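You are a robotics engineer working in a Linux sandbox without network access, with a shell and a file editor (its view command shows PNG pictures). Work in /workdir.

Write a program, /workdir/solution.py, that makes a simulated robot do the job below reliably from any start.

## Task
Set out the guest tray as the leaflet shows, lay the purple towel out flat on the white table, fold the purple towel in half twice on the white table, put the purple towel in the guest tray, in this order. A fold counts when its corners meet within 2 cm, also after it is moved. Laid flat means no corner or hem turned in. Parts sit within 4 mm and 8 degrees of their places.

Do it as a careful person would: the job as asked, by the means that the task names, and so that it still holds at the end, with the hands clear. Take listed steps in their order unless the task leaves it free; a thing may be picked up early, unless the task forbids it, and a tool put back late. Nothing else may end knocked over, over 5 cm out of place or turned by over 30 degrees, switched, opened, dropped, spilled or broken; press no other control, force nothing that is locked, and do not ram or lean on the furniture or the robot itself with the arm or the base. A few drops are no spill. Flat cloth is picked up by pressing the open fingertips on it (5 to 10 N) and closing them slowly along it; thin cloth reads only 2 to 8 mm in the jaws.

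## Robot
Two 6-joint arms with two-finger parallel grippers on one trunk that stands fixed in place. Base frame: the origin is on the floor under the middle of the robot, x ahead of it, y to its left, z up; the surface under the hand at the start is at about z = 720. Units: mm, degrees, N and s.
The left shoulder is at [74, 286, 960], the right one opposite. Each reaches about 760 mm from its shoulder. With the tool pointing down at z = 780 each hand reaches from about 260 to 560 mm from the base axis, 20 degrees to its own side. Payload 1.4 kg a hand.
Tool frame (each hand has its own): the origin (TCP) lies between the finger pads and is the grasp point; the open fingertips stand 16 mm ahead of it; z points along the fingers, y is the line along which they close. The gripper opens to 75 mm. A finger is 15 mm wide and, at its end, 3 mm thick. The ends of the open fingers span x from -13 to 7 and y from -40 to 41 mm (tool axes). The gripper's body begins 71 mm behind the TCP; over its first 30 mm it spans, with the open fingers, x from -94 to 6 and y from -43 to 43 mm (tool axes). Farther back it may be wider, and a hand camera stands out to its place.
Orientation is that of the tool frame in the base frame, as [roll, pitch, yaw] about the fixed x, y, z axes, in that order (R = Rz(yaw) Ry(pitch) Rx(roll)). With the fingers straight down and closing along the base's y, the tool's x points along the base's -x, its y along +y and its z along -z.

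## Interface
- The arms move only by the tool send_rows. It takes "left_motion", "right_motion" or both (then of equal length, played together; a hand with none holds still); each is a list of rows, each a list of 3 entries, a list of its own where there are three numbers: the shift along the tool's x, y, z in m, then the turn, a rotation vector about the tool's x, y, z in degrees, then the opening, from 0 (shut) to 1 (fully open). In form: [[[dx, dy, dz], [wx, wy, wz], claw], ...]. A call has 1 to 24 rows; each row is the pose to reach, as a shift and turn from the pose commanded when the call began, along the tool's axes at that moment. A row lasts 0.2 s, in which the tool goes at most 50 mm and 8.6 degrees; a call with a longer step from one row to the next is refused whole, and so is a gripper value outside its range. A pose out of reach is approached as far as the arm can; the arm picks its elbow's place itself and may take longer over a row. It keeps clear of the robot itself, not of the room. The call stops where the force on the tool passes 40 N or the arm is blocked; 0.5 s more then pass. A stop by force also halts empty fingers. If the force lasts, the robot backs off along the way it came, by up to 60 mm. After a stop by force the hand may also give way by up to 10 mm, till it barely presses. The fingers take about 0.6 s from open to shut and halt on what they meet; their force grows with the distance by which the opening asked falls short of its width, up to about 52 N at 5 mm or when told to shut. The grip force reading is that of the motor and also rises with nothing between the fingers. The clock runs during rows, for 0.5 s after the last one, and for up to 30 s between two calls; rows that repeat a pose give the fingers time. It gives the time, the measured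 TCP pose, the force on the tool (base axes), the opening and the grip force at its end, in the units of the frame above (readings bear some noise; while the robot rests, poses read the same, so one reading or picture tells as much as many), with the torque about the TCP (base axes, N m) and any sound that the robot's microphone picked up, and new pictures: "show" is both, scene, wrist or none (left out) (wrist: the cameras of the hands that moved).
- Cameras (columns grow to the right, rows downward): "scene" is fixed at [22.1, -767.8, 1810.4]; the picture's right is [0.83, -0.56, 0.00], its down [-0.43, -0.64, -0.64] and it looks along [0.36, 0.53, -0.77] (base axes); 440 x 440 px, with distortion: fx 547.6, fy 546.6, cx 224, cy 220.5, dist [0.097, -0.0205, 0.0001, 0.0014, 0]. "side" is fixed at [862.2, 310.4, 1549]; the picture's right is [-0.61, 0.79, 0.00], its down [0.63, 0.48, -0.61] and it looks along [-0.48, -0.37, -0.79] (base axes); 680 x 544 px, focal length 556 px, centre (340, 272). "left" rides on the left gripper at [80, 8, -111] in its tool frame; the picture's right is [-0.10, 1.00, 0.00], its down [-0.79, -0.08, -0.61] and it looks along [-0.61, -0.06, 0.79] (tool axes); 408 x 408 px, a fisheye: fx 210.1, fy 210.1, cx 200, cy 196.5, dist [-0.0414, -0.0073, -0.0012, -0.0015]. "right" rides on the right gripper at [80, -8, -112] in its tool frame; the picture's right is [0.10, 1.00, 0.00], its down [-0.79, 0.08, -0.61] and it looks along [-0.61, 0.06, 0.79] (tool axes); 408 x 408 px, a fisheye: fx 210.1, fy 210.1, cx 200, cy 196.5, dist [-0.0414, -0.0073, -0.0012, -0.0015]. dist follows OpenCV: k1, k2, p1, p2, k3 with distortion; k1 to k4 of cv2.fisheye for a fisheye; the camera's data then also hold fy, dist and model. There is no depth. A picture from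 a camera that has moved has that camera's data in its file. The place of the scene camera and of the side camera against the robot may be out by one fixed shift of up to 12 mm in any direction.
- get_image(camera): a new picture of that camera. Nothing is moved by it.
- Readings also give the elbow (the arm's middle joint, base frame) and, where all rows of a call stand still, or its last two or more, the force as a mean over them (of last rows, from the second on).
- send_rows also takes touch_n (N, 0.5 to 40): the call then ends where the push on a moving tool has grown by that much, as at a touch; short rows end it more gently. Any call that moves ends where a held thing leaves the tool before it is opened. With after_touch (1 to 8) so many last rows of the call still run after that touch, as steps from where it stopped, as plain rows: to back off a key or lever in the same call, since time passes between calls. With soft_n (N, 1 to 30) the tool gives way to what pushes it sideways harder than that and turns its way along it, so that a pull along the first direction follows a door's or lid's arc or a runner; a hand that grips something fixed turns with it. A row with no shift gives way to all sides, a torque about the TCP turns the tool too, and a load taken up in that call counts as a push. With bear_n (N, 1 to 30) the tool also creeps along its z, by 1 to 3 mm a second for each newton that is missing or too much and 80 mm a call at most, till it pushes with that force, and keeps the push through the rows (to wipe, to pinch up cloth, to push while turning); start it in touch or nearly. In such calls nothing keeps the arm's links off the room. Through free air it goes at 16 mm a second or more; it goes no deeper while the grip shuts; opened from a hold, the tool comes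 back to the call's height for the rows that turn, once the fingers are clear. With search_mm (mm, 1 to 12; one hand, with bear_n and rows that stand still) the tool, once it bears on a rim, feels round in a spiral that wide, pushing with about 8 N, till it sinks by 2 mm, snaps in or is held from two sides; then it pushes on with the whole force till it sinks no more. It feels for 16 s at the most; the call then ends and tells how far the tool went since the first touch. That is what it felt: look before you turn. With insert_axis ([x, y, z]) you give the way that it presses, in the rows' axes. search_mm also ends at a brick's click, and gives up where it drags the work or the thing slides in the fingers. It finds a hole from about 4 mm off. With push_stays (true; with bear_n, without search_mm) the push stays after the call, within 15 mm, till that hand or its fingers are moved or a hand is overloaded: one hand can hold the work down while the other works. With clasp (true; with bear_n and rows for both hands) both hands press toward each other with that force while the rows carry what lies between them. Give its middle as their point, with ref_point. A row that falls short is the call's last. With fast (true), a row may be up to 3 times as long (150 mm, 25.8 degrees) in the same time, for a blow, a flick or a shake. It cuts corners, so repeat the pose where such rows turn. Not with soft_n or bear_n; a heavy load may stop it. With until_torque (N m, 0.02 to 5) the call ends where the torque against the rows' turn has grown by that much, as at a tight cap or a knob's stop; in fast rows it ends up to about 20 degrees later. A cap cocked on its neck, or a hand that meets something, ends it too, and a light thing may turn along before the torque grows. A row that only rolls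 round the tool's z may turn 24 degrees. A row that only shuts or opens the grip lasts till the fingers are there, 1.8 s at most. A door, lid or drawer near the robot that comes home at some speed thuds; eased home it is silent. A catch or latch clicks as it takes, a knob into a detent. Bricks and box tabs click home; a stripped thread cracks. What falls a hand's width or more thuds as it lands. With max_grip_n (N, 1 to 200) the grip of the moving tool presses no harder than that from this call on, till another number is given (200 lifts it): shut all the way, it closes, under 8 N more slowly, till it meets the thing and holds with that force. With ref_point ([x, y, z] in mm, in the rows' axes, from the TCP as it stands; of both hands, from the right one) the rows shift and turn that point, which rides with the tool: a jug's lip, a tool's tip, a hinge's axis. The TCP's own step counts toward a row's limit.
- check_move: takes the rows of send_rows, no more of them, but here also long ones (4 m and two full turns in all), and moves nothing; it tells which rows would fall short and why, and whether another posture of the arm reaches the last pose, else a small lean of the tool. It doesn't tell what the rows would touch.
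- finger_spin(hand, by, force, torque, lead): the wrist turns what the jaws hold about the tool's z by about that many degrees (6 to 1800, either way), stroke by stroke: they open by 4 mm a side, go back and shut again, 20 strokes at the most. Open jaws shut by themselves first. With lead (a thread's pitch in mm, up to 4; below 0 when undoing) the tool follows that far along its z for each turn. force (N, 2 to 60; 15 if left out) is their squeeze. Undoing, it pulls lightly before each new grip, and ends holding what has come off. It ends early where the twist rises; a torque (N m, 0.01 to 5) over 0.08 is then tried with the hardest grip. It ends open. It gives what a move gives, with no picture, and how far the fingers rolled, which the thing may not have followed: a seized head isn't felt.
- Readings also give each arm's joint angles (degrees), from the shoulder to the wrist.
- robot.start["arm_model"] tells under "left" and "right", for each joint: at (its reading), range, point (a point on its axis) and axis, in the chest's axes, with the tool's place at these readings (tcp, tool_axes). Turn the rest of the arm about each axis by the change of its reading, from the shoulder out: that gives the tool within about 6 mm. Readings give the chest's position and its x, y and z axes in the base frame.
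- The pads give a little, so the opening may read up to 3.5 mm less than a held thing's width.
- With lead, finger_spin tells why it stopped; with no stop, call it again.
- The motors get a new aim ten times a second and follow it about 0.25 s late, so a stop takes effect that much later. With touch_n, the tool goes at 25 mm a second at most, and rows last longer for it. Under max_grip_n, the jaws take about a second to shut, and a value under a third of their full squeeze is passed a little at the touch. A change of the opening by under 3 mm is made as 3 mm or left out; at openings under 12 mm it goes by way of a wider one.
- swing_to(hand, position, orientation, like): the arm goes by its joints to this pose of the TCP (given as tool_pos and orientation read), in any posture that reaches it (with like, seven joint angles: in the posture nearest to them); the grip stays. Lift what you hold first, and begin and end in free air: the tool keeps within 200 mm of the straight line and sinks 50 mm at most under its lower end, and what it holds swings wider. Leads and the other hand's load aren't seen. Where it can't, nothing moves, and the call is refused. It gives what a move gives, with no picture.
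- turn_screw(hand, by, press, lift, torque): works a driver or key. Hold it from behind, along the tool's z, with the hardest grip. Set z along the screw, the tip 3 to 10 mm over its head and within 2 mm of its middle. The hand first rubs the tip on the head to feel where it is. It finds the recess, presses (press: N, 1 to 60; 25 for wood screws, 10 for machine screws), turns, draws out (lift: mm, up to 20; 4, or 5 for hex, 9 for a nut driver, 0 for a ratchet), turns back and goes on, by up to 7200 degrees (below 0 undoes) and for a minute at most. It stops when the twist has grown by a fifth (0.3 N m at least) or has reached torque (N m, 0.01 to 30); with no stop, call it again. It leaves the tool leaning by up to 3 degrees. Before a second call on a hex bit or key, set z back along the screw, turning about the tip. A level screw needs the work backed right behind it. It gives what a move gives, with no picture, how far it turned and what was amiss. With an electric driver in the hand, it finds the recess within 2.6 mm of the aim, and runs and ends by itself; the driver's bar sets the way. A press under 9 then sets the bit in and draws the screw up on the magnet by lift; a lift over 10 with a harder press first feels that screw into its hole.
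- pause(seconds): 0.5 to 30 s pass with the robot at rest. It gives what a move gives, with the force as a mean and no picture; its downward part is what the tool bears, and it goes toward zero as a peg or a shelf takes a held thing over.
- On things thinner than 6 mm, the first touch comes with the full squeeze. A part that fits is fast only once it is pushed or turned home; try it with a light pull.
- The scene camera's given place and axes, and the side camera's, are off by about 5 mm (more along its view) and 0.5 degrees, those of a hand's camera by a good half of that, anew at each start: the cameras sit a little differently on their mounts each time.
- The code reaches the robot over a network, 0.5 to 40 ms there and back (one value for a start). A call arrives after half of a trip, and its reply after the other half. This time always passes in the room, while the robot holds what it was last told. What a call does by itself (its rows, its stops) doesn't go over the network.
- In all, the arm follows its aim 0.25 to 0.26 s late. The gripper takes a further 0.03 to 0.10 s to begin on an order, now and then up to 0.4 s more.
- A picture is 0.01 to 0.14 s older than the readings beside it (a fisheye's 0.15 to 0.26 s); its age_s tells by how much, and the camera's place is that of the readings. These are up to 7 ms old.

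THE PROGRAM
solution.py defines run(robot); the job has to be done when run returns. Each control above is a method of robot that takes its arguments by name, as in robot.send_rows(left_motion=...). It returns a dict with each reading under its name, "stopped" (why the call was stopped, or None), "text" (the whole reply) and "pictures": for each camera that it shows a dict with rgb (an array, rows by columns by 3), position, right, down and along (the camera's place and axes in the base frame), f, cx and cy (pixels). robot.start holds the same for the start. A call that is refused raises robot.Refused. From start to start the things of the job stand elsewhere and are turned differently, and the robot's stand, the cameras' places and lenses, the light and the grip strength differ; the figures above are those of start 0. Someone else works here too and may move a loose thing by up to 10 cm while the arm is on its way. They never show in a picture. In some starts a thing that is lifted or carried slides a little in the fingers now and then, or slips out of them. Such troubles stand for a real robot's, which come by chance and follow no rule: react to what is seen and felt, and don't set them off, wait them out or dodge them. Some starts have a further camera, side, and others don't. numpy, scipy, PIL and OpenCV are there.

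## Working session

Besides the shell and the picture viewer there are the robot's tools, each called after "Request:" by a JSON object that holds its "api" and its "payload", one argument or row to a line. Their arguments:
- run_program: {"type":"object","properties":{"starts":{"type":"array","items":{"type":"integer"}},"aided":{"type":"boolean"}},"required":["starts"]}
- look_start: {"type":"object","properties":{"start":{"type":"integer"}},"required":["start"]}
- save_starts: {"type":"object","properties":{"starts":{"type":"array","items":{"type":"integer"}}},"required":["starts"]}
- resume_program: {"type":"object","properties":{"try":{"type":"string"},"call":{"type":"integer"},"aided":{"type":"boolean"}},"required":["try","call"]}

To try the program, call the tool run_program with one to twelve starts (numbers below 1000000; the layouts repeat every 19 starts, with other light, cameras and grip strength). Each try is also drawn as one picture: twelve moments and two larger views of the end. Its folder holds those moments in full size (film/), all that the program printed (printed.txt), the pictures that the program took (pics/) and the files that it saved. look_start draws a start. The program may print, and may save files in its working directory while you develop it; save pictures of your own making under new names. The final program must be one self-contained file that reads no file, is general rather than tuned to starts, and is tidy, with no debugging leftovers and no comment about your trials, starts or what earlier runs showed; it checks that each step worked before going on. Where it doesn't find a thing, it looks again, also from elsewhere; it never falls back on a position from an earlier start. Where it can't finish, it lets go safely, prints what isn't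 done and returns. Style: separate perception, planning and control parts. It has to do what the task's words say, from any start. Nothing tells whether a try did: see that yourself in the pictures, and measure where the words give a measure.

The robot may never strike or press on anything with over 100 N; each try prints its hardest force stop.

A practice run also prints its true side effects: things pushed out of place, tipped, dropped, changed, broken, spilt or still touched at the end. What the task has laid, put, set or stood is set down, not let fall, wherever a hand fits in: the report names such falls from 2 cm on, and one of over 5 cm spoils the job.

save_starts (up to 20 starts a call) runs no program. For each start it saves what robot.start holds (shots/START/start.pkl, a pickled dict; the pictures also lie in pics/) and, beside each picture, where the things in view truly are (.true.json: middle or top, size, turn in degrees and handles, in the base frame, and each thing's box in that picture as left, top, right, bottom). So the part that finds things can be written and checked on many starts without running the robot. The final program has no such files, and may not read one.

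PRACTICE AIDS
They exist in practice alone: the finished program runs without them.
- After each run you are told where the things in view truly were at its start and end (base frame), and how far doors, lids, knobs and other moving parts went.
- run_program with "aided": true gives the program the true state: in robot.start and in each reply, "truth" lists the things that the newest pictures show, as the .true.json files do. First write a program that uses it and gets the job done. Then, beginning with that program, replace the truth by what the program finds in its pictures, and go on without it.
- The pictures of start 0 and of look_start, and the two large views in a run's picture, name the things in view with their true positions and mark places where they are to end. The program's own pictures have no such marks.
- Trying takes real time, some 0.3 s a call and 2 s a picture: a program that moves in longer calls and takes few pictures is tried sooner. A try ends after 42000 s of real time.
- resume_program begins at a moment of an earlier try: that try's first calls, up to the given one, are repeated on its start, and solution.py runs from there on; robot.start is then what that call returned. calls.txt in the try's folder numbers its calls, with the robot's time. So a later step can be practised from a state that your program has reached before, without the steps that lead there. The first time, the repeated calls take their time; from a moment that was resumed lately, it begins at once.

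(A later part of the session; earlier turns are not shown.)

```bash
cd /workdir; cat src/j_control.py src/k_scene.py exp/dev.py exp/e23.py
```

```text
# =============================================================================
# Control: moving the true hands through the world
# =============================================================================

MOST_ROWS = 24
JOINT_STEP = vec(7.5, 7.5, 7.5, 7.5, 7.5, 10.0)


class Trouble(Exception):
    """A step did not work."""


def in_steps(starts, waypoints, stride, swing, least=1):
    """Poses for one row each, taking several hands together in straight lines through their waypoints."""
    rows = []
    for goals in waypoints:
        steps = [start.step_to(goal) for start, goal in zip(starts, goals)]
        count = max(least, *[math.ceil(max(norm(step[:3]) / stride, norm(step[3:]) / swing)) for step in steps])
        rows += [[start.blend(goal, (k + 1) / count) for start, goal in zip(starts, goals)] for k in range(count)]
        starts = goals
    return rows


@dataclass
class Aim:
    """What an arm is told: the pose as its motors read it, the opening, and how hard the fingertips press down.

    `wish` is the true pose that this is meant to bring about, `slack` the side of its friction that each joint
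    is on, and `spare` what else its aim needs to be ahead of it.
    """

    pose: Pose
    opening: float
    press: float = 0.0
    wish: Pose = None
    slack: np.ndarray = 0.0
    spare: np.ndarray = 0.0
    rows: int = 1


class Body:
    """The robot's controls, with its latest readings."""

    def __init__(self, robot):
        self.robot = robot
        self.left, self.right = Arm(self, "left"), Arm(self, "right")
        self.take(robot.start)

    def take(self, readings):
        self.readings = readings
        for arm in (self.left, self.right):
            arm.joints = arm.model.joints_of(readings, arm.side)
            arm.width = float(readings[arm.side + "_gripper_width"])
            arm.force = np.array(readings[arm.side + "_force"], float)

    def send(self, aims, **options):
        """Sends {arm: [aim for each row]}; gives why the call ended early, or None."""
        motions = {}
        for arm, own in aims.items():
            steps = [arm.aim.pose.inverse() @ aim.pose for aim in own]
            motions[arm.side + "_motion"] = [[(step.p / 1000).tolist(), turn_vector(step.R).tolist(),
                                              float(np.clip(aim.opening / FULL_OPENING, 0, 1))]
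                                             for step, aim in zip(steps, own)]
        self.take(self.robot.send_rows(**motions, **options))
        ended = self.readings["stopped"] or next((key for key in self.readings if "out of reach" in key), None)
        for arm, own in aims.items():
            arm.aim = own[-1]
            if ended:
                arm.aim = Aim(read_pose(self.readings, arm.side), own[-1].opening)
        return ended

    def move(self, goals, stride=35.0, swing=7.0, rows=1, dwell=0, opening=None, press=None, **options):
        """Takes {arm: [waypoints]} together in straight lines, in at least so many rows, while the opening and
        the press change evenly to the given ones. Gives why that ended early, or None."""
        arms = list(goals)
        count = max(len(own) for own in goals.values())
        waypoints = [[own[min(k, len(own) - 1)] for own in goals.values()] for k in range(count)]
        starts = [arm.stand for arm in arms]
        path = in_steps(starts, waypoints, stride, swing)
        if len(path) < rows:
            path = [[start.blend(goal, (k + 1) / rows) for start, goal in zip(starts, waypoints[-1])] for k in range(rows)]
        ramp = np.r_[np.arange(1, len(path) + 1) / len(path), np.ones(dwell)]
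        path += [path[-1]] * dwell
        wishes = {}
        for k, arm in enumerate(arms):
            openings = arm.aim.opening + (0 if opening is None else opening - arm.aim.opening) * ramp
            presses = arm.aim.press + (0 if press is None else press - arm.aim.press) * ramp
            wishes[arm] = list(zip([poses[k] for poses in path], openings, presses))
        done, ended = 0, None
        while done < len(path) and not ended:
            aims = {arm: [arm.aim] for arm in arms}
            for together in zip(*[arm.aims_for(wishes[arm][done:done + MOST_ROWS]) for arm in arms]):
                parts = in_steps([own[-1].pose for own in aims.values()], [[aim.pose for aim in together]], 48.0, 8.4,
                                 min(max(aim.rows for aim in together), 8))
                if len(aims[arms[0]]) + len(parts) > MOST_ROWS + 1:
                    break
                for k, (own, aim) in enumerate(zip(aims.values(), together)):
                    own += [replace(aim, pose=poses[k]) for poses in parts]
                done += 1
            ended = self.send({arm: own[1:] for arm, own in aims.items()}, **options)
        return ended

    def settle(self, goals, tolerance=1.0, tries=3, **options):
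        """Takes out what the soft joints leave of the way to {arm: pose}."""
        for _ in range(tries):
            off = {arm: [goal] for arm, goal in goals.items() if norm((arm.pose.p - goal.p) * vec(1, 1, 0.5)) > tolerance}
            if off:
                self.move(off, dwell=1, **options)

    def shift(self, arms, shift, **options):
        return self.move({arm: [arm.stand.shifted(shift)] for arm in arms}, **options)

    def jaws(self, arms, opening, **options):
        """Takes the fingers there with the hands at rest."""
        return self.send({arm: [replace(arm.aim, opening=opening)] for arm in arms}, **options)

    def pause(self, seconds):
        self.take(self.robot.pause(seconds=seconds))


class Arm:
    """One arm, spoken to in poses of its true hand in the world."""

    def __init__(self, body, side):
        start = body.robot.start
        self.body, self.side = body, side
        self.model = ArmModel(start, side)
        self.given_mount = read_pose(start, side).inverse() @ camera_pose(start["pictures"][side])
        self.mount = self.given_mount
        self.mount_errors, self.whites = [], []
        self.joints = self.width = self.force = None
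        self.aim = Aim(read_pose(start, side), FULL_OPENING)

    @property
    def pose(self):
        return self.model.true_chain(self.joints)[0]

    @property
    def tip(self):
        return self.pose.outward(UP * FINGERTIP)

    @property
    def stand(self):
        """Where the next move starts. Pressed fingertips stick, so their place tells little about the aim."""
        return self.aim.wish if self.aim.press else self.pose

    def aims_for(self, wishes):
        """Aims that take the true hand from where it is through these (pose, opening, press).

        Each joint keeps the lead that its aim has over it in free air. The lead is changed by what
        friction takes where the joint turns back, and by what the joint gives under the press.
        """
        model, joints, slack, spare = self.model, self.joints, self.aim.slack, self.aim.spare
        if self.aim.press:
            joints = self._joints_for(self.aim.wish, joints)
        else:
            told = model.solve(self.aim.pose, joints, model.chain)
            spare = 0.0 if told is None else told - joints - model.lead(joints, slack, 0.0)
        aims = []
        for pose, opening, press in wishes:
            before, joints = joints, self._joints_for(pose, joints)
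            slack = np.clip(slack + (joints - before) / 0.15, -1, 1)
            told = model.chain(joints + spare + model.lead(joints, slack, press))[0]
            rows = int(np.max(np.abs(joints - before) / JOINT_STEP) + 0.9) or 1
            aims.append(Aim(told, opening, press, pose, slack, spare, rows))
        return aims

    def _joints_for(self, pose, near):
        """Where the arm is too short for the pose, the hand leans outward till it gets there."""
        outward = direction(heading(pose.p - self.model.base))
        for lean in range(0, 50, 2):
            joints = self.model.solve(Pose(pose.p, turn(vec(outward[1], -outward[0], 0) * lean) @ pose.R), near)
            if joints is not None and self.model.to_stops(joints)[2:4].min() > 1.0:
                return joints
        raise Trouble(f"the {self.side} hand can't reach {np.round(pose.p)}")

    def move(self, *waypoints, **options):
        return self.body.move({self: waypoints}, **options)

    def shift(self, shift, **options):
        return self.move(self.stand.shifted(shift), **options)

    def settle(self, goal, **options):
        self.body.settle({self: goal}, **options)

    def jaws(self, opening, **options):
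        return self.body.jaws([self], opening, **options)

    def learn_touch(self, z):
        """The fingertips stand on something of this height."""
        before = self.pose
        self.model.learn_height(self.joints, vec(-6 * np.sign(before.R[2, 0]), 0, FINGERTIP), z)
        self.aim.wish = self.pose @ before.inverse() @ self.stand

    def picture(self):
        picture = self.body.robot.get_image(camera=self.side)["pictures"][self.side]
        return View(picture, self.pose @ self.mount, self.mount, self.width, self.whites)

    def learn_mount(self, view):
        errors = measure_mount(view, self.given_mount)
        if errors is not None:
            self.mount_errors.append(errors)
            self.mount = view.mount = self.given_mount.nudged(np.median(self.mount_errors, axis=0))


# =============================================================================
# The job: finding the tray, and teaching each arm where it truly is
# =============================================================================


class Scene:
    """Where the tray and its board are. Every picture that shows the tray refines the model of its arm."""

    def __init__(self, body):
        self.body = body
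        self.tray = self.board = None

    def look(self, arm):
        view = arm.picture()
        fit = fit_tray(view, self.tray, vec(3, 3, 3, 0.6, 0.6, 0.6), (5, 3, 2, 2))
        if fit.share < 0.4 and fit.agreeing < 150 and self._find_moved_tray(view):
            return view
        if fit.agreeing > 45 and fit.share > 0.4:
            view.camera = view.camera.nudged(fit.values)
            arm.model.learn(arm.joints, arm.mount, view.camera, fit.information)
        return view

    def _find_moved_tray(self, view):
        rough = search_tray(view, self.tray.yaw + np.arange(-30.0, 31.0, 5.0))
        if rough is None:
            return False
        fit = fit_tray(view, rough, vec(15, 15, 1, 0.2, 0.2, 4), (10, 7, 5, 3, 2, 2))
        if fit.agreeing < 150 or fit.share < 0.6:
            return False
        tray = view.camera @ view.camera.nudged(fit.values).inverse() @ rough
        self.tray = on_floor(tray.outward(UP * TRAY_TOP), tray.yaw)
        return True

    def sight_tray(self, arm):
        """Teaches an arm that may still be far off; tells whether its picture showed the tray."""
        view = arm.picture()
        arm.learn_mount(view)
        tray = self.tray or search_tray(view)
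        if tray is None:
            return False
        for start in (view.camera, match_tray_area(view, tray)):
            view.camera = start
            for reaches in ((12, 9, 7, 5, 3, 2), (4, 3, 2, 2)):
                fit = fit_tray(view, tray, vec(60, 60, 60, 10, 10, 10), reaches)
                view.camera = view.camera.nudged(fit.values)
            if fit.agreeing > 130 and fit.share > 0.55:
                if self.tray is None:
                    self.tray, self.board = tray, tray @ on_floor(BOARD_MIDDLE)
                arm.model.learn(arm.joints, arm.mount, view.camera, fit.information)
                return True
        return False

    def find_tray(self):
        left, right = self.body.left, self.body.right
        if self.sight_tray(left) or self.sight_tray(right):
            return
        for y in (-200.0, -350.0, -80.0):
            right.move(Pose((380, y, 980), hand_axes()), dwell=2)
            if self.sight_tray(right):
                return
        raise Trouble("the tray isn't found")

    def teach(self, arm, poses):
        seen = 0
        for pose in poses:
            if arm.model.room(pose) > 5:
                arm.move(pose, dwell=2)
                seen += self.sight_tray(arm)
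        if seen < 2:
            raise Trouble(f"the {arm.side} hand's camera doesn't show the tray clearly")
# ---------------------------------------------------------------- development harness
import os, pickle, builtins, traceback
np.set_printoptions(precision=1, suppress=True, linewidth=220)
START = int(os.getcwd().split('start')[-1].split('_')[0]) if 'start' in os.getcwd() else 0
VARIANT = START // 19
_out = open('out.txt', 'w') if 'runs' in os.getcwd() else None
def say(*a): builtins.print(*a, file=_out, flush=True)
def wall():
    open('.t', 'w').write('x'); return os.stat('.t').st_mtime
class Recorder:
    def __init__(s, robot):
        s.robot = robot; s.start = robot.start; s.Refused = robot.Refused; s.truth = {}; s.n = 0; s.t0 = wall(); s.f = open('log.pkl', 'wb'); s.clock = 0
        s.keep('start', {}, robot.start)
    def keep(s, name, kw, res):
        for t in res.get('truth', []): s.truth[t['name']] = t
        s.clock = res.get('clock', s.clock)
        pickle.dump((name, kw, res), s.f); s.f.flush(); return res
    def __getattr__(s, name):
        def call(**kw):
            s.n += 1
            res = s.keep(name, kw, getattr(s.robot, name)(**kw))
            odd = [f'{k}:{str(v)[:70]}' for k, v in res.items() if ('short' in k or 'sound' in k or 'reach' in k) and v]
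            if res.get('stopped') or odd: say(f'   #{s.n} t={s.clock}', (res.get('stopped') or '')[:90], odd or '')
            return res
        return call
    def mark(s, *a): say(f'#{s.n} t={s.clock:.0f} w={wall() - s.t0:.0f}', *a)
    def state(s, body, scene):
        pickle.dump(dict(n=s.n, tray=(scene.tray.p, scene.tray.R), board=(scene.board.p, scene.board.R), truth=s.truth, start={k: v for k, v in s.start.items()},
                         **{a.side: (a.aim.pose.p, a.aim.pose.R, a.aim.opening, a.aim.press, a.aim.slack, a.model.errors, a.model.sightings, a.mount.p, a.mount.R) for a in (body.left, body.right)}), open(f'state{s.n}.pkl', 'wb'))
    def towel(s, tag='', cam=None):
        if cam: s.get_image(camera=cam)
        t = s.truth['purple towel']; C = np.array(t['own_corners'])
        s.mark('TOWEL', tag, C.astype(int).tolist(), 'sides', np.linalg.norm(C - np.roll(C, -1, 0), axis=1).astype(int), 'top', t['top_z'], 'open', t['lies_open']); return C
REC = []
def fmt(a):
    if isinstance(a, (tuple, list)) and any(isinstance(b, np.ndarray) for b in a): return ' '.join(fmt(b) for b in a) + ' |'
    return str(np.round(a).astype(int).tolist()).replace(' ', '') if isinstance(a, np.ndarray) else str(a).replace(', ', ',')
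def trace(*a, truth=False):
    t = REC[0].truth.get('purple towel') if truth else None
    REC[0].mark(*[fmt(b) for b in a], *(['TRUE', fmt(np.array(t['own_corners'])), t['lies_open']] if t else []))
def begin(robot, teach=('left', 'right')):
    rec = Recorder(robot); REC[:] = [rec]; body = Body(rec); scene = Scene(body); L, R = body.left, body.right
    if rec.truth:
        t = rec.truth['bamboo guest tray']['centre']; scene.tray = on_floor(t); scene.board = scene.tray @ on_floor(BOARD_MIDDLE)
    rec.fake = getattr(type(robot), 'fake', False)
    if rec.fake: scene.sight_tray = lambda arm: True; scene.look = lambda arm: arm.picture()
    scene.find_tray(); T = scene.tray.p
    def P(x, y, z, *a): return Pose((T[0] + x, T[1] + y, z), hand_axes(*a))
    if 'left' in teach:
        scene.teach(L, [in_reach(L.model, (T[0] + x, T[1] + y, z), yaw, lean) for x, y, z, yaw, lean in ((-20, 150, 890, -70, 10), (70, 130, 860, -20, 15), (20, 110, 900, 50, 0))])
    L.move(Pose((330, max(T[1] + 450, 250), 930), hand_axes(0, 10)))
    if 'right' in teach:
        scene.teach(R, [in_reach(R.model, (T[0] + x, T[1] + y, z), yaw, lean) for x, y, z, yaw, lean in ((0, -120, 930, 0, 10), (0, -60, 880, -60, 0), (20, 0, 880, 30, 20), (-30, 130, 880, 80, 25))])
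    rec.mark('taught')
    return rec, body, scene, L, R
def resumed(robot, path):
    S = pickle.load(open(path, 'rb')); now = robot.start; rec = Recorder(robot); REC[:] = [rec]; rec.start = S['start']; rec.truth = {**S['truth'], **rec.truth}; rec.fake = False
    body = Body(rec); scene = Scene(body); scene.tray = Pose(*S['tray']); scene.board = Pose(*S['board'])
    for a in (body.left, body.right):
        v = S[a.side]; a.aim = Aim(Pose(v[0], v[1]), v[2], slack=v[4]); a.model.errors, a.model.sightings, a.mount = v[5], v[6], Pose(v[7], v[8])
    body.pause(0.5)
    return rec, body, scene, body.left, body.right
def run(robot):
    try: experiment(robot)
    except Exception: say('CRASH', *[l.split(', ', 1)[-1][:150] for l in traceback.format_exc().split('\n')[1:] if l.startswith('  File') or not l.startswith(' ')][-6:]); builtins.print('failed, see out.txt')
NAMES={'shampoo bottle':'small shampoo bottle','conditioner bottle':'small conditioner bottle','body wash bottle':'small body wash bottle','lotion bottle':'small lotion bottle','soap dish':'china soap dish','soap':'guest soap','jar':'cotton pad jar','lid':'wooden jar lid'}
def experiment(robot):
    rec,body,scene,L,R=begin(robot,('right',))
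    parts=leaflet_parts();tags={}
    def true(p):
        t=rec.truth[NAMES[p.name]];return on_floor(t['centre'],t['yaw']+90,t['foot_top_z'][0])
    def look(tag,p=None):
        v=scene.look(R);tags[rec.n]=(tag,p and p.name,v.camera.p,v.camera.R,v.mount.p,v.mount.R,v.opening,R.pose.p,R.pose.R,scene.tray.p,dict(rec.truth));pickle.dump(tags,open('tags.pkl','wb'))
        if p:
            t=rec.truth[NAMES[p.name]];rec.mark(tag,p.name,t['centre'],t['yaw'],t['tilt'],t['foot_top_z'],'hand',R.pose.p,'w',R.width,'F',R.force)
        for q in parts: q.pose=true(q)
    B=scene.board.p
    def survey():
        for x,y,z,yaw in((-20,-170,940,0),(90,-150,940,-20),(-60,-130,920,-80)):
            R.move(in_reach(R.model,(B[0]+x,B[1]+y,z),yaw),dwell=2);look('survey')
    survey()
    for p in parts:
        seat=scene.tray@Pose(p.seat)
        if p.name=='lid': seat=Pose(at_height(parts[6].pose.p,seat.p[2]))
        def around(): return Surroundings(scene,[q for q in parts if q is not p and not (p.name,q.name) in(('soap','soap dish'),('lid','jar'))])
        try: g=plan_grasp(p,seat,R.model,around())
        except Trouble: say('NO GRASP',p.name);continue
        R.move(at_level(R.pose,max(R.pose.p[2],856)),at_level(g.pose,856),opening=g.opening,dwell=2);was=p.pose;look('above',p)
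        if norm(was.p-p.pose.p)>3:
            say('MOVED',was.p,p.pose.p);g=plan_grasp(p,seat,R.model,around());R.move(at_level(g.pose,856),opening=g.opening,dwell=2);look('above',p)
        near=at_level(g.pose,p.pose.p[2]+p.shape.height+24)
        if near.p[2]<845: R.move(near,dwell=2);R.settle(near);look('near',p)
        e=R.move(g.pose,touch_n=7);R.settle(g.pose);look('at',p)
        R.jaws(0,max_grip_n=20);look('shut',p)
        held=R.pose.inverse()@Pose(at_height(R.pose.p+(p.pose.p-g.pose.p),BOARD),p.pose.R)
        R.shift(UP*30,dwell=2);look('lifted',p)
        o=around();c,spin=min(seat_choices(p,seat,held,R.model,o));goal=seat@on_floor((0,0),spin)@held.inverse()
        pts=np.vstack([hand_points(p.shape.grip_width),held.outward(part_points(p.shape))])
        hover={BOTTLE:19,JAR:17,DISH:24,SOAP:17,LID:12}[p.shape]
        z=Surroundings(scene,[q for q in parts if q is not p]).lift_for(pts,R.pose,goal.shifted(UP*hover),12)
        R.move(at_level(R.pose,z),at_level(goal,z),stride=28);R.move(goal.shifted(UP*hover),dwell=2,stride=20);look('hover',p)
        for k in range(2):
            off=(seat.p-p.pose.p)*vec(1,1,0)
            if not 1.2<norm(off)<12: break
            goal=goal.shifted(off-(goal.p-R.pose.p)*vec(1,1,0));R.settle(goal.shifted(UP*hover),tolerance=.5);look('hover',p)
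        e=R.move(goal.shifted(UP*-5),touch_n=5);say('   down',str(e)[:40]);look('down',p)
        if p.name=='lid':
            R.move(R.pose,rows=3,press=15,dwell=2);look('pressed',p);R.move(R.pose,rows=2,press=0)
        R.jaws(min(p.shape.grip_width+RELEASE,75));look('open',p)
        R.move(at_level(R.pose,856),stride=20,dwell=2);look('left',p)
    survey()
```

```bash
cd /workdir; cat src/f_towel.py src/i_towel_plan.py
```

```text
# =============================================================================
# Perception: the towel
# =============================================================================

CLOTH_RIM = 2.5
HEM_BAND = 7.5


def left_of(way):
    return vec(-way[1], way[0])


class Line:
    """A line on the table through `point`; `normal` points off the cloth."""

    def __init__(self, point, normal):
        self.point, self.normal = np.array(point[:2], float), unit(normal)

    def beyond(self, point):
        return float((point[:2] - self.point) @ self.normal)

    def moved(self, distance):
        return Line(self.point + self.normal * distance, self.normal)

    def foot(self, point):
        return point[:2] - self.normal * self.beyond(point)

    def meet(self, other):
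        return np.linalg.solve([self.normal, other.normal], [self.normal @ self.point, other.normal @ other.point])


class ClothSight:
    """What a few pictures show of the purple cloth, asked for by places in the world."""

    def __init__(self, *views):
        self.views = views
        self.layers = []
        for view in views:
            purple = np.clip(view.saturation / 0.3 - 0.5, 0, 1) * view.coloured(268, 27, 0.0, 25)
            self.layers.append(np.dstack([purple, view.unknown()]).astype(np.float32))

    def purple(self, places, z):
        """From 0 to 1 at each place, as the nearest camera that sees it has it; nan where none does."""
        points = np.concatenate([places, np.full(places.shape[:-1] + (1,), z)], axis=-1)
        result, nearest = np.full(places.shape[:-1], np.nan), np.full(places.shape[:-1], np.inf)
        for view, layers in zip(self.views, self.layers):
            values = sample(layers, view.project(points))
            distance = np.linalg.norm(points - view.camera.p, axis=-1)
            better = (values[..., 1] < 0.1) & (distance < nearest)
            result[better], nearest[better] = values[..., 0][better], distance[better]
        return result

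    def border(self, middle, normal, length, z, reach=20.0, outermost=False):
        """The line near `middle` where the purple ends toward `normal`; None if it isn't seen."""
        along, offsets = np.arange(-length / 2, length / 2 + 1, 3.0), np.arange(-reach - 10, reach + 4, 0.5)
        side = left_of(normal)
        profiles = self.purple(middle + along[:, None, None] * side + offsets[None, :, None] * normal, z)
        found = []
        for place, profile in zip(along, profiles):
            ends = [k for k in np.flatnonzero((profile[:-1] > 0.5) & (profile[1:] <= 0.5))
                    if 20 <= k < len(offsets) - 6 and (profile[k - 20:k] > 0.5).all() and (profile[k + 1:k + 6] <= 0.5).all()]
            if ends:
                found.append((place, offsets[ends].max() if outermost else min(offsets[ends], key=abs)))
        if len(found) < 5:
            return None
        places, shifts = np.array(found).T
        weights = (np.abs(shifts - np.median(shifts)) < 4 + 0.1 * length) * 1.0
        design = np.c_[np.ones(len(places)), places]
        for scale in (6.0, 3.0, 2.0, 2.0):
            shift, slope = np.linalg.solve(design.T @ (design * weights[:, None]) + np.diag([1e-6, 150.0]),
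                                           design.T @ (weights * shifts))
            weights = 1 / (1 + ((shifts - shift - slope * places) / scale) ** 2) ** 2
        if weights.sum() < 3.5:
            return None
        return Line(middle + normal * (shift + 0.25), normal - slope * side)

    def edge(self, middle, normal, length, z, reach=20.0, hem=False):
        """An outer edge of the cloth. At a hem a white band lies beyond the purple."""
        line = self.border(middle, normal, length, z, reach, outermost=not hem)
        return line and line.moved(HEM_BAND if hem else -CLOTH_RIM)

    def stripe(self, middle, normal, length, z, reach=28.0):
        near = self.border(middle - normal * STRIPE_WIDTH / 2, normal, length, z, reach)
        far = near and self.border(near.point + near.normal * STRIPE_WIDTH, -near.normal, length, z, 7.0)
        return far and Line((near.point + far.point) / 2, near.normal - far.normal)

    def corner(self, guess, way, side, z, reach, hems):
        """The edges that face `way` and `side` and meet near the guess; None unless both are seen."""
        lines = [Line(guess, way), Line(guess, side)]
        for search in (reach, 8.0):
            for k in (1, 0):
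                own, other = lines[k], lines[1 - k]
                middle = own.foot(own.meet(other) - other.normal * 45)
                lines[k] = self.edge(middle, own.normal, 66.0, z, search, hems[k])
                if lines[k] is None:
                    return None
        return lines


class Outline:
    """The towel as it lies: its corners far right, far left, near left and near right, and the area it covers.

    `hems` tells whether the stripes run along its far edge, and whether along its right one.
    """

    def __init__(self, corners, area, hems):
        self.corners, self.area, self.hems = np.array(corners), area, hems
        self.far_right, self.far_left, self.near_left, self.near_right = self.corners
        self.middle = self.corners.mean(axis=0)
        self.ahead = unit(self.far_right + self.far_left - self.near_left - self.near_right)
        self.left = left_of(self.ahead)
        self.half = vec(self.ahead @ (self.far_right + self.far_left - 2 * self.middle),
                        self.left @ (self.far_left + self.near_left - 2 * self.middle)) / 2
        self.lengths = vec(norm(self.far_right - self.near_right), norm(self.far_left - self.near_left))
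        self.widths = vec(norm(self.near_left - self.near_right), norm(self.far_left - self.far_right))


def find_towel(sight, z, near_corner, far_corner):
    """The outline of the largest piece of purple cloth between these bounds; None unless it is seen well."""
    cell = 2.0
    places = np.stack(np.meshgrid(*[np.arange(low, high, cell) for low, high in zip(near_corner, far_corner)],
                                  indexing="ij"), axis=-1)
    purple = sight.purple(places, z)
    cloth = cv2.morphologyEx((purple > 0.5).astype(np.uint8), cv2.MORPH_OPEN, np.ones((3, 3)))
    cloth = ndimage.binary_fill_holes(cv2.morphologyEx(cloth, cv2.MORPH_CLOSE, np.ones((11, 11)), borderValue=0))
    labels, count = ndimage.label(cloth)
    if count == 0:
        return None
    cloth = labels == 1 + np.argmax(np.bincount(labels.ravel())[1:])
    around = ndimage.binary_dilation(cloth, iterations=3) & ~cloth
    if cloth.sum() * cell ** 2 < 12000 or np.isnan(purple[around]).mean() > 0.25:
        return None
    slopes = np.array(np.gradient(cv2.GaussianBlur(np.nan_to_num(purple, nan=1.0), (0, 0), 1.5)))
    across_stripes = np.sum((slopes[0] + 1j * slopes[1])[ndimage.binary_erosion(cloth, iterations=6)] ** 2)
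    grain = np.angle(across_stripes, deg=True) / 2
    ahead, hems = direction(wrap(grain, 90.0)), (abs(grain) < 45, abs(grain) >= 45)
    points, corners = places[cloth], []
    for end, flank in ((1, -1), (1, 1), (-1, 1), (-1, -1)):
        way, side = ahead * end, left_of(ahead) * flank
        rough = points[np.argmax(points @ (way + side))]
        lines = sight.corner(rough, way, side, z, 14.0, hems)
        fine = rough if lines is None else lines[0].meet(lines[1])
        corners.append(fine if norm(fine - rough) < 14 else rough)
    return Outline(corners, cloth.sum() * cell ** 2, hems)


# =============================================================================
# Planning: the towel
# =============================================================================

AHEAD, LEFT = vec(1.0, 0.0), vec(0.0, 1.0)


def turned(way, degrees):
    return turn([0, 0, degrees])[:2, :2] @ way


class Workplace:
    """Where the towel is worked on: left of the board, clear of the robot, in reach of both hands."""

    def __init__(self, board):
        self.board_side = board.p[1] + BOARD_HALF[1]
        self.right = float(np.clip(20.0, self.board_side + 45, self.board_side + 100))
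        self.middle = self.right + TOWEL_WIDTH / 2
        self.near = max(240.0, board.p[0] - BOARD_HALF[0] - 10)
        self.far = 682.0
        self.fold_lines = {1: 292.0, 2: 312.0}
        self.turned = vec(428.0, self.middle - 20)
        self.bounds = vec(130.0, self.board_side - 120), vec(800.0, self.board_side + 520)


class Pull:
    """Fingertips pressed on the cloth draw it along. They begin at `start`, and each leg adds stations."""

    def __init__(self, start, yaw):
        self.stations = [(start, yaw)]

    def by(self, shift, swing=0.0):
        start, yaw = self.stations[-1]
        count = math.ceil(max(norm(shift) / 45, abs(swing) / 12))
        self.stations += [(start + shift * k / count, yaw + swing * k / count) for k in range(1, count + 1)]
        return self

    def around(self, lever, swing):
        """Swings about the point that lies `lever` from the fingers."""
        start, yaw = self.stations[-1]
        for angle in np.linspace(0, swing, math.ceil(abs(swing) / 12) + 1)[1:]:
            self.stations.append((start + lever - turned(lever, angle), yaw + angle))
        return self

    def poses(self, model, z):
        poses = []
        for place, yaw in self.stations:
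            clear_of_body = min(0.0, (place[0] - 295) * 0.3) * max(0.0, math.cos(math.radians(yaw)))
            poses.append(tips_level_at(model, at_height(place, z), yaw, clear_of_body))
        return poses

    def room(self, model):
        return min(model.room(pose) for pose in self.poses(model, TABLE))


def flattening_pulls(towel, place):
    """Pulls that take the towel further toward lying flat in its place, the best first; none once it does."""
    far, near = (towel.far_right + towel.far_left) / 2, (towel.near_right + towel.near_left) / 2
    far_way = -left_of(unit(towel.far_left - towel.far_right))
    near_way = -left_of(unit(towel.near_left - towel.near_right))
    slack = TOWEL_LENGTH - towel.lengths
    misplaced = (min(towel.near_right[0], towel.near_left[0]) < 218 or towel.near_right[0] > place.near + 75
                 or abs(heading(near_way)) > 14 or not -30 < near[1] - place.middle < 45)
    if slack.max() < 14 and not misplaced:
        return []
    room_ahead = place.far - far[0]
    if slack.min() > 40 or misplaced:
        ends = [(far - far_way * 22, far_way, vec(place.far - 22, place.middle + 10)),
                (near + near_way * 22, near_way, vec(place.near + 10, place.middle))]
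        return [Pull(start, heading(way)).by(end - start, -heading(way)) for start, way, end in ends[0 if room_ahead > 30 else 1:]]
    ends = [(near + near_way * 22, -towel.ahead), (far - far_way * 22, towel.ahead)]
    side = towel.left * (1 if slack[1] > slack[0] else -1)
    return [Pull(start + side * aside, heading(towel.ahead)).by(way * (slack.max() + 25))
            for aside in (80, 40) for start, way in (ends if near[0] - place.near > room_ahead else ends[::-1])]


def tow(towel, swing, target):
    """The pull that turns the towel by `swing` and takes its middle nearest to the target.

    Drawn by one edge, the cloth follows like a trailer: it stays flat, and turns about a point beyond its middle.
    """
    choices = []
    for way, half in zip((towel.ahead, towel.left, -towel.ahead, -towel.left), np.tile(towel.half, 2)):
        hitch = half - 30
        pivot = 0.32 * norm(towel.half) ** 2 / hitch
        rest = target - towel.middle - pivot * (turned(way, swing) - way)
        drawn = way * np.clip(rest @ way, 0, 140)
        yaw = wrap(heading(way) + swing / 2 + 20, 180) - 20 - swing / 2
        choices.append((norm(rest - drawn), Pull(towel.middle + way * hitch, yaw).by(drawn).around(-way * (hitch + pivot), swing)))
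    return min(choices, key=lambda choice: choice[0])[1]


def next_turn(towel, place):
    """The pull that takes the doubled towel further toward lying with its hems on the right; None once it does."""
    across_stripes = towel.ahead if towel.hems[0] else towel.left
    swing = -45 - wrap(heading(across_stripes) + 45, 180)
    if abs(swing) > 65:
        return tow(towel, swing / 2, towel.middle + vec(38 if swing < 0 else -5, 90))
    off = towel.middle - place.turned
    if abs(swing) < 14 and min(towel.near_left[0], towel.near_right[0]) > 262 and off[0] < 50 and abs(off[1]) < 38:
        return None
    return tow(towel, swing, place.turned)


def tilted(pose, way, degrees):
    """Turned about its fingertips so that the finger toward `way` stands higher."""
    tips, rotation = pose.outward(UP * FINGERTIP), turn(vec(way[1], -way[0], 0) * degrees)
    return Pose(tips + rotation @ (pose.p - tips), rotation @ pose.R)


class End:
    """One end of the edge that a fold takes over, with the corner that it has to meet."""

    def __init__(self, arm, corner, flank, lean, inset, drift, hover, trust):
        self.arm, self.corner, self.flank, self.lean, self.inset, self.drift = arm, corner, flank, lean, inset, drift
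        self.hover, self.trust = hover, trust
        self.goal = None


class Fold:
    """The near edge is pinched near both its ends, lifted, and laid over onto the far edge.

    One finger stands on the table and one on the cloth, `bite` from the edge. The tuck between them
    unrolls the way the edge is carried.
    """

    def __init__(self, towel, layers, place, left, right):
        self.layers, self.hems, self.way = layers, towel.hems, towel.ahead
        self.length = TOWEL_LENGTH if layers == 1 else TOWEL_WIDTH
        self.bite = TUNE["bite", layers]
        self.opening = self.bite + TUNE["outside", layers]
        self.top = TABLE + layers * LAYER
        self.free = self.length / 2 - self.bite
        self.hover = 58.0 if layers == 1 else 48.0
        self.ends = [End(right, towel.near_right, -1, *TUNE["right", layers]), End(left, towel.near_left, 1, *TUNE["left", layers])]
        self.middle = towel.middle + self.way * (place.fold_lines[layers] - towel.middle[0]) / self.way[0]

    def side(self, end):
        return left_of(self.way) * end.flank

    @property
    def yaw(self):
        return heading(self.way) + 90

    def pinch_pose(self, end):
        middle = end.corner + self.way * (self.bite - self.opening / 2) - self.side(end) * end.inset
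        level = tips_level_at(end.arm.model, at_height(middle, TABLE + self.layers), self.yaw, end.lean)
        return tilted(level, self.way, TUNE["tilt", self.layers])

    def raised(self):
        """Poses that lift the edge and draw the rest of the cloth till its middle is near the fold's line."""
        span = norm(self.ends[0].arm.tip[:2] - self.ends[-1].arm.tip[:2]) + sum(end.inset for end in self.ends)
        poses = {}
        for end in self.ends:
            place = self.middle - self.way * 38 + self.side(end) * (span / 2 - end.inset)
            end.goal = place + self.way * (self.length / 2 + 38) + self.side(end) * end.inset
            high = tips_at(end.arm.model, at_height(place, TABLE + 1.42 * self.free - 19), self.yaw, end.lean)
            poses[end.arm] = [end.arm.pose.shifted(UP * 30), high]
        return poses

    def square_to_goals(self):
        self.way = left_of(unit(self.ends[0].goal - self.ends[1].goal))

    def pose(self, end, short, height):
        place = end.goal - self.way * short - self.side(end) * end.inset + left_of(self.way) * end.drift
        pose = tips_at(end.arm.model, at_height(place, self.top + height), self.yaw, end.lean)
        if self.layers == 1 and end.flank < 0:
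            return pose.shifted(at_height(left_of(self.way) * TUNE["per lean"] * (lean_of(pose) - 21), 0))
        return pose

    def arc(self, end):
        """Keeps the lifted cloth just slack enough that the fold doesn't roll beyond the middle."""
        heights = np.linspace(self.free, self.hover, 4)
        return [self.pose(end, height + self.bite + spare + TUNE['back', self.layers, end.flank], height) for height, spare in zip(heights, (22, 4, -8, -17))]


class Carry:
    """The folded towel is pinched from above near its closed end, hung from there, and laid into the bay.

    It is lifted toward its hems and set down away from them, so that the loose ends always trail.
    """

    LIFT = 190.0

    def __init__(self, towel, tray, model):
        self.model, self.towel = model, towel
        from_end = TUNE["tail"] + FULL_OPENING / 2
        self.grip = (towel.far_left + towel.near_left) / 2 - towel.left * from_end + towel.ahead * TUNE["across"]
        self.way, self.yaw = tray.R[:2, 0], tray.yaw - 90
        self.rest = tray.outward(at_height(BAY + vec(TOWEL_LENGTH / 4 - from_end - TUNE["still"] + 12, 8 - TUNE["across"]), TRAY_FLOOR + 11))
        self.lean = lean_of(tips_level_at(model, self.rest + at_height(self.way * TUNE["still"], 0), self.yaw))

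    def pinch_pose(self):
        return tips_level_at(self.model, at_height(self.grip, TABLE + 11), heading(self.towel.ahead), min(self.lean, 25.0))

    def pose(self, short, height):
        aside = left_of(self.way) * TUNE["aside"] * max(short, 0) / TUNE["drag"]
        return tips_at(self.model, self.rest + at_height(-self.way * short - aside, height), self.yaw, self.lean)

    def way_over(self, start, to_hems):
        lifts = [start.shifted(at_height(to_hems * along * TUNE["drag"], up * self.LIFT))
                 for along, up in ((0.0, 0.1), (0.5, 0.6), (0.8, 1.1))]
        return lifts + [self.pose(TUNE["drag"] + 12, 1.05 * self.LIFT)]

    def way_down(self):
        return [self.pose(along * TUNE["drag"], up * self.LIFT) for along, up in ((1.0, 0.8), (0.62, 0.55), (0.25, 0.27), (0.0, 0.06))]


def at_level(pose, z):
    return Pose(at_height(pose.p, z), pose.R)
```

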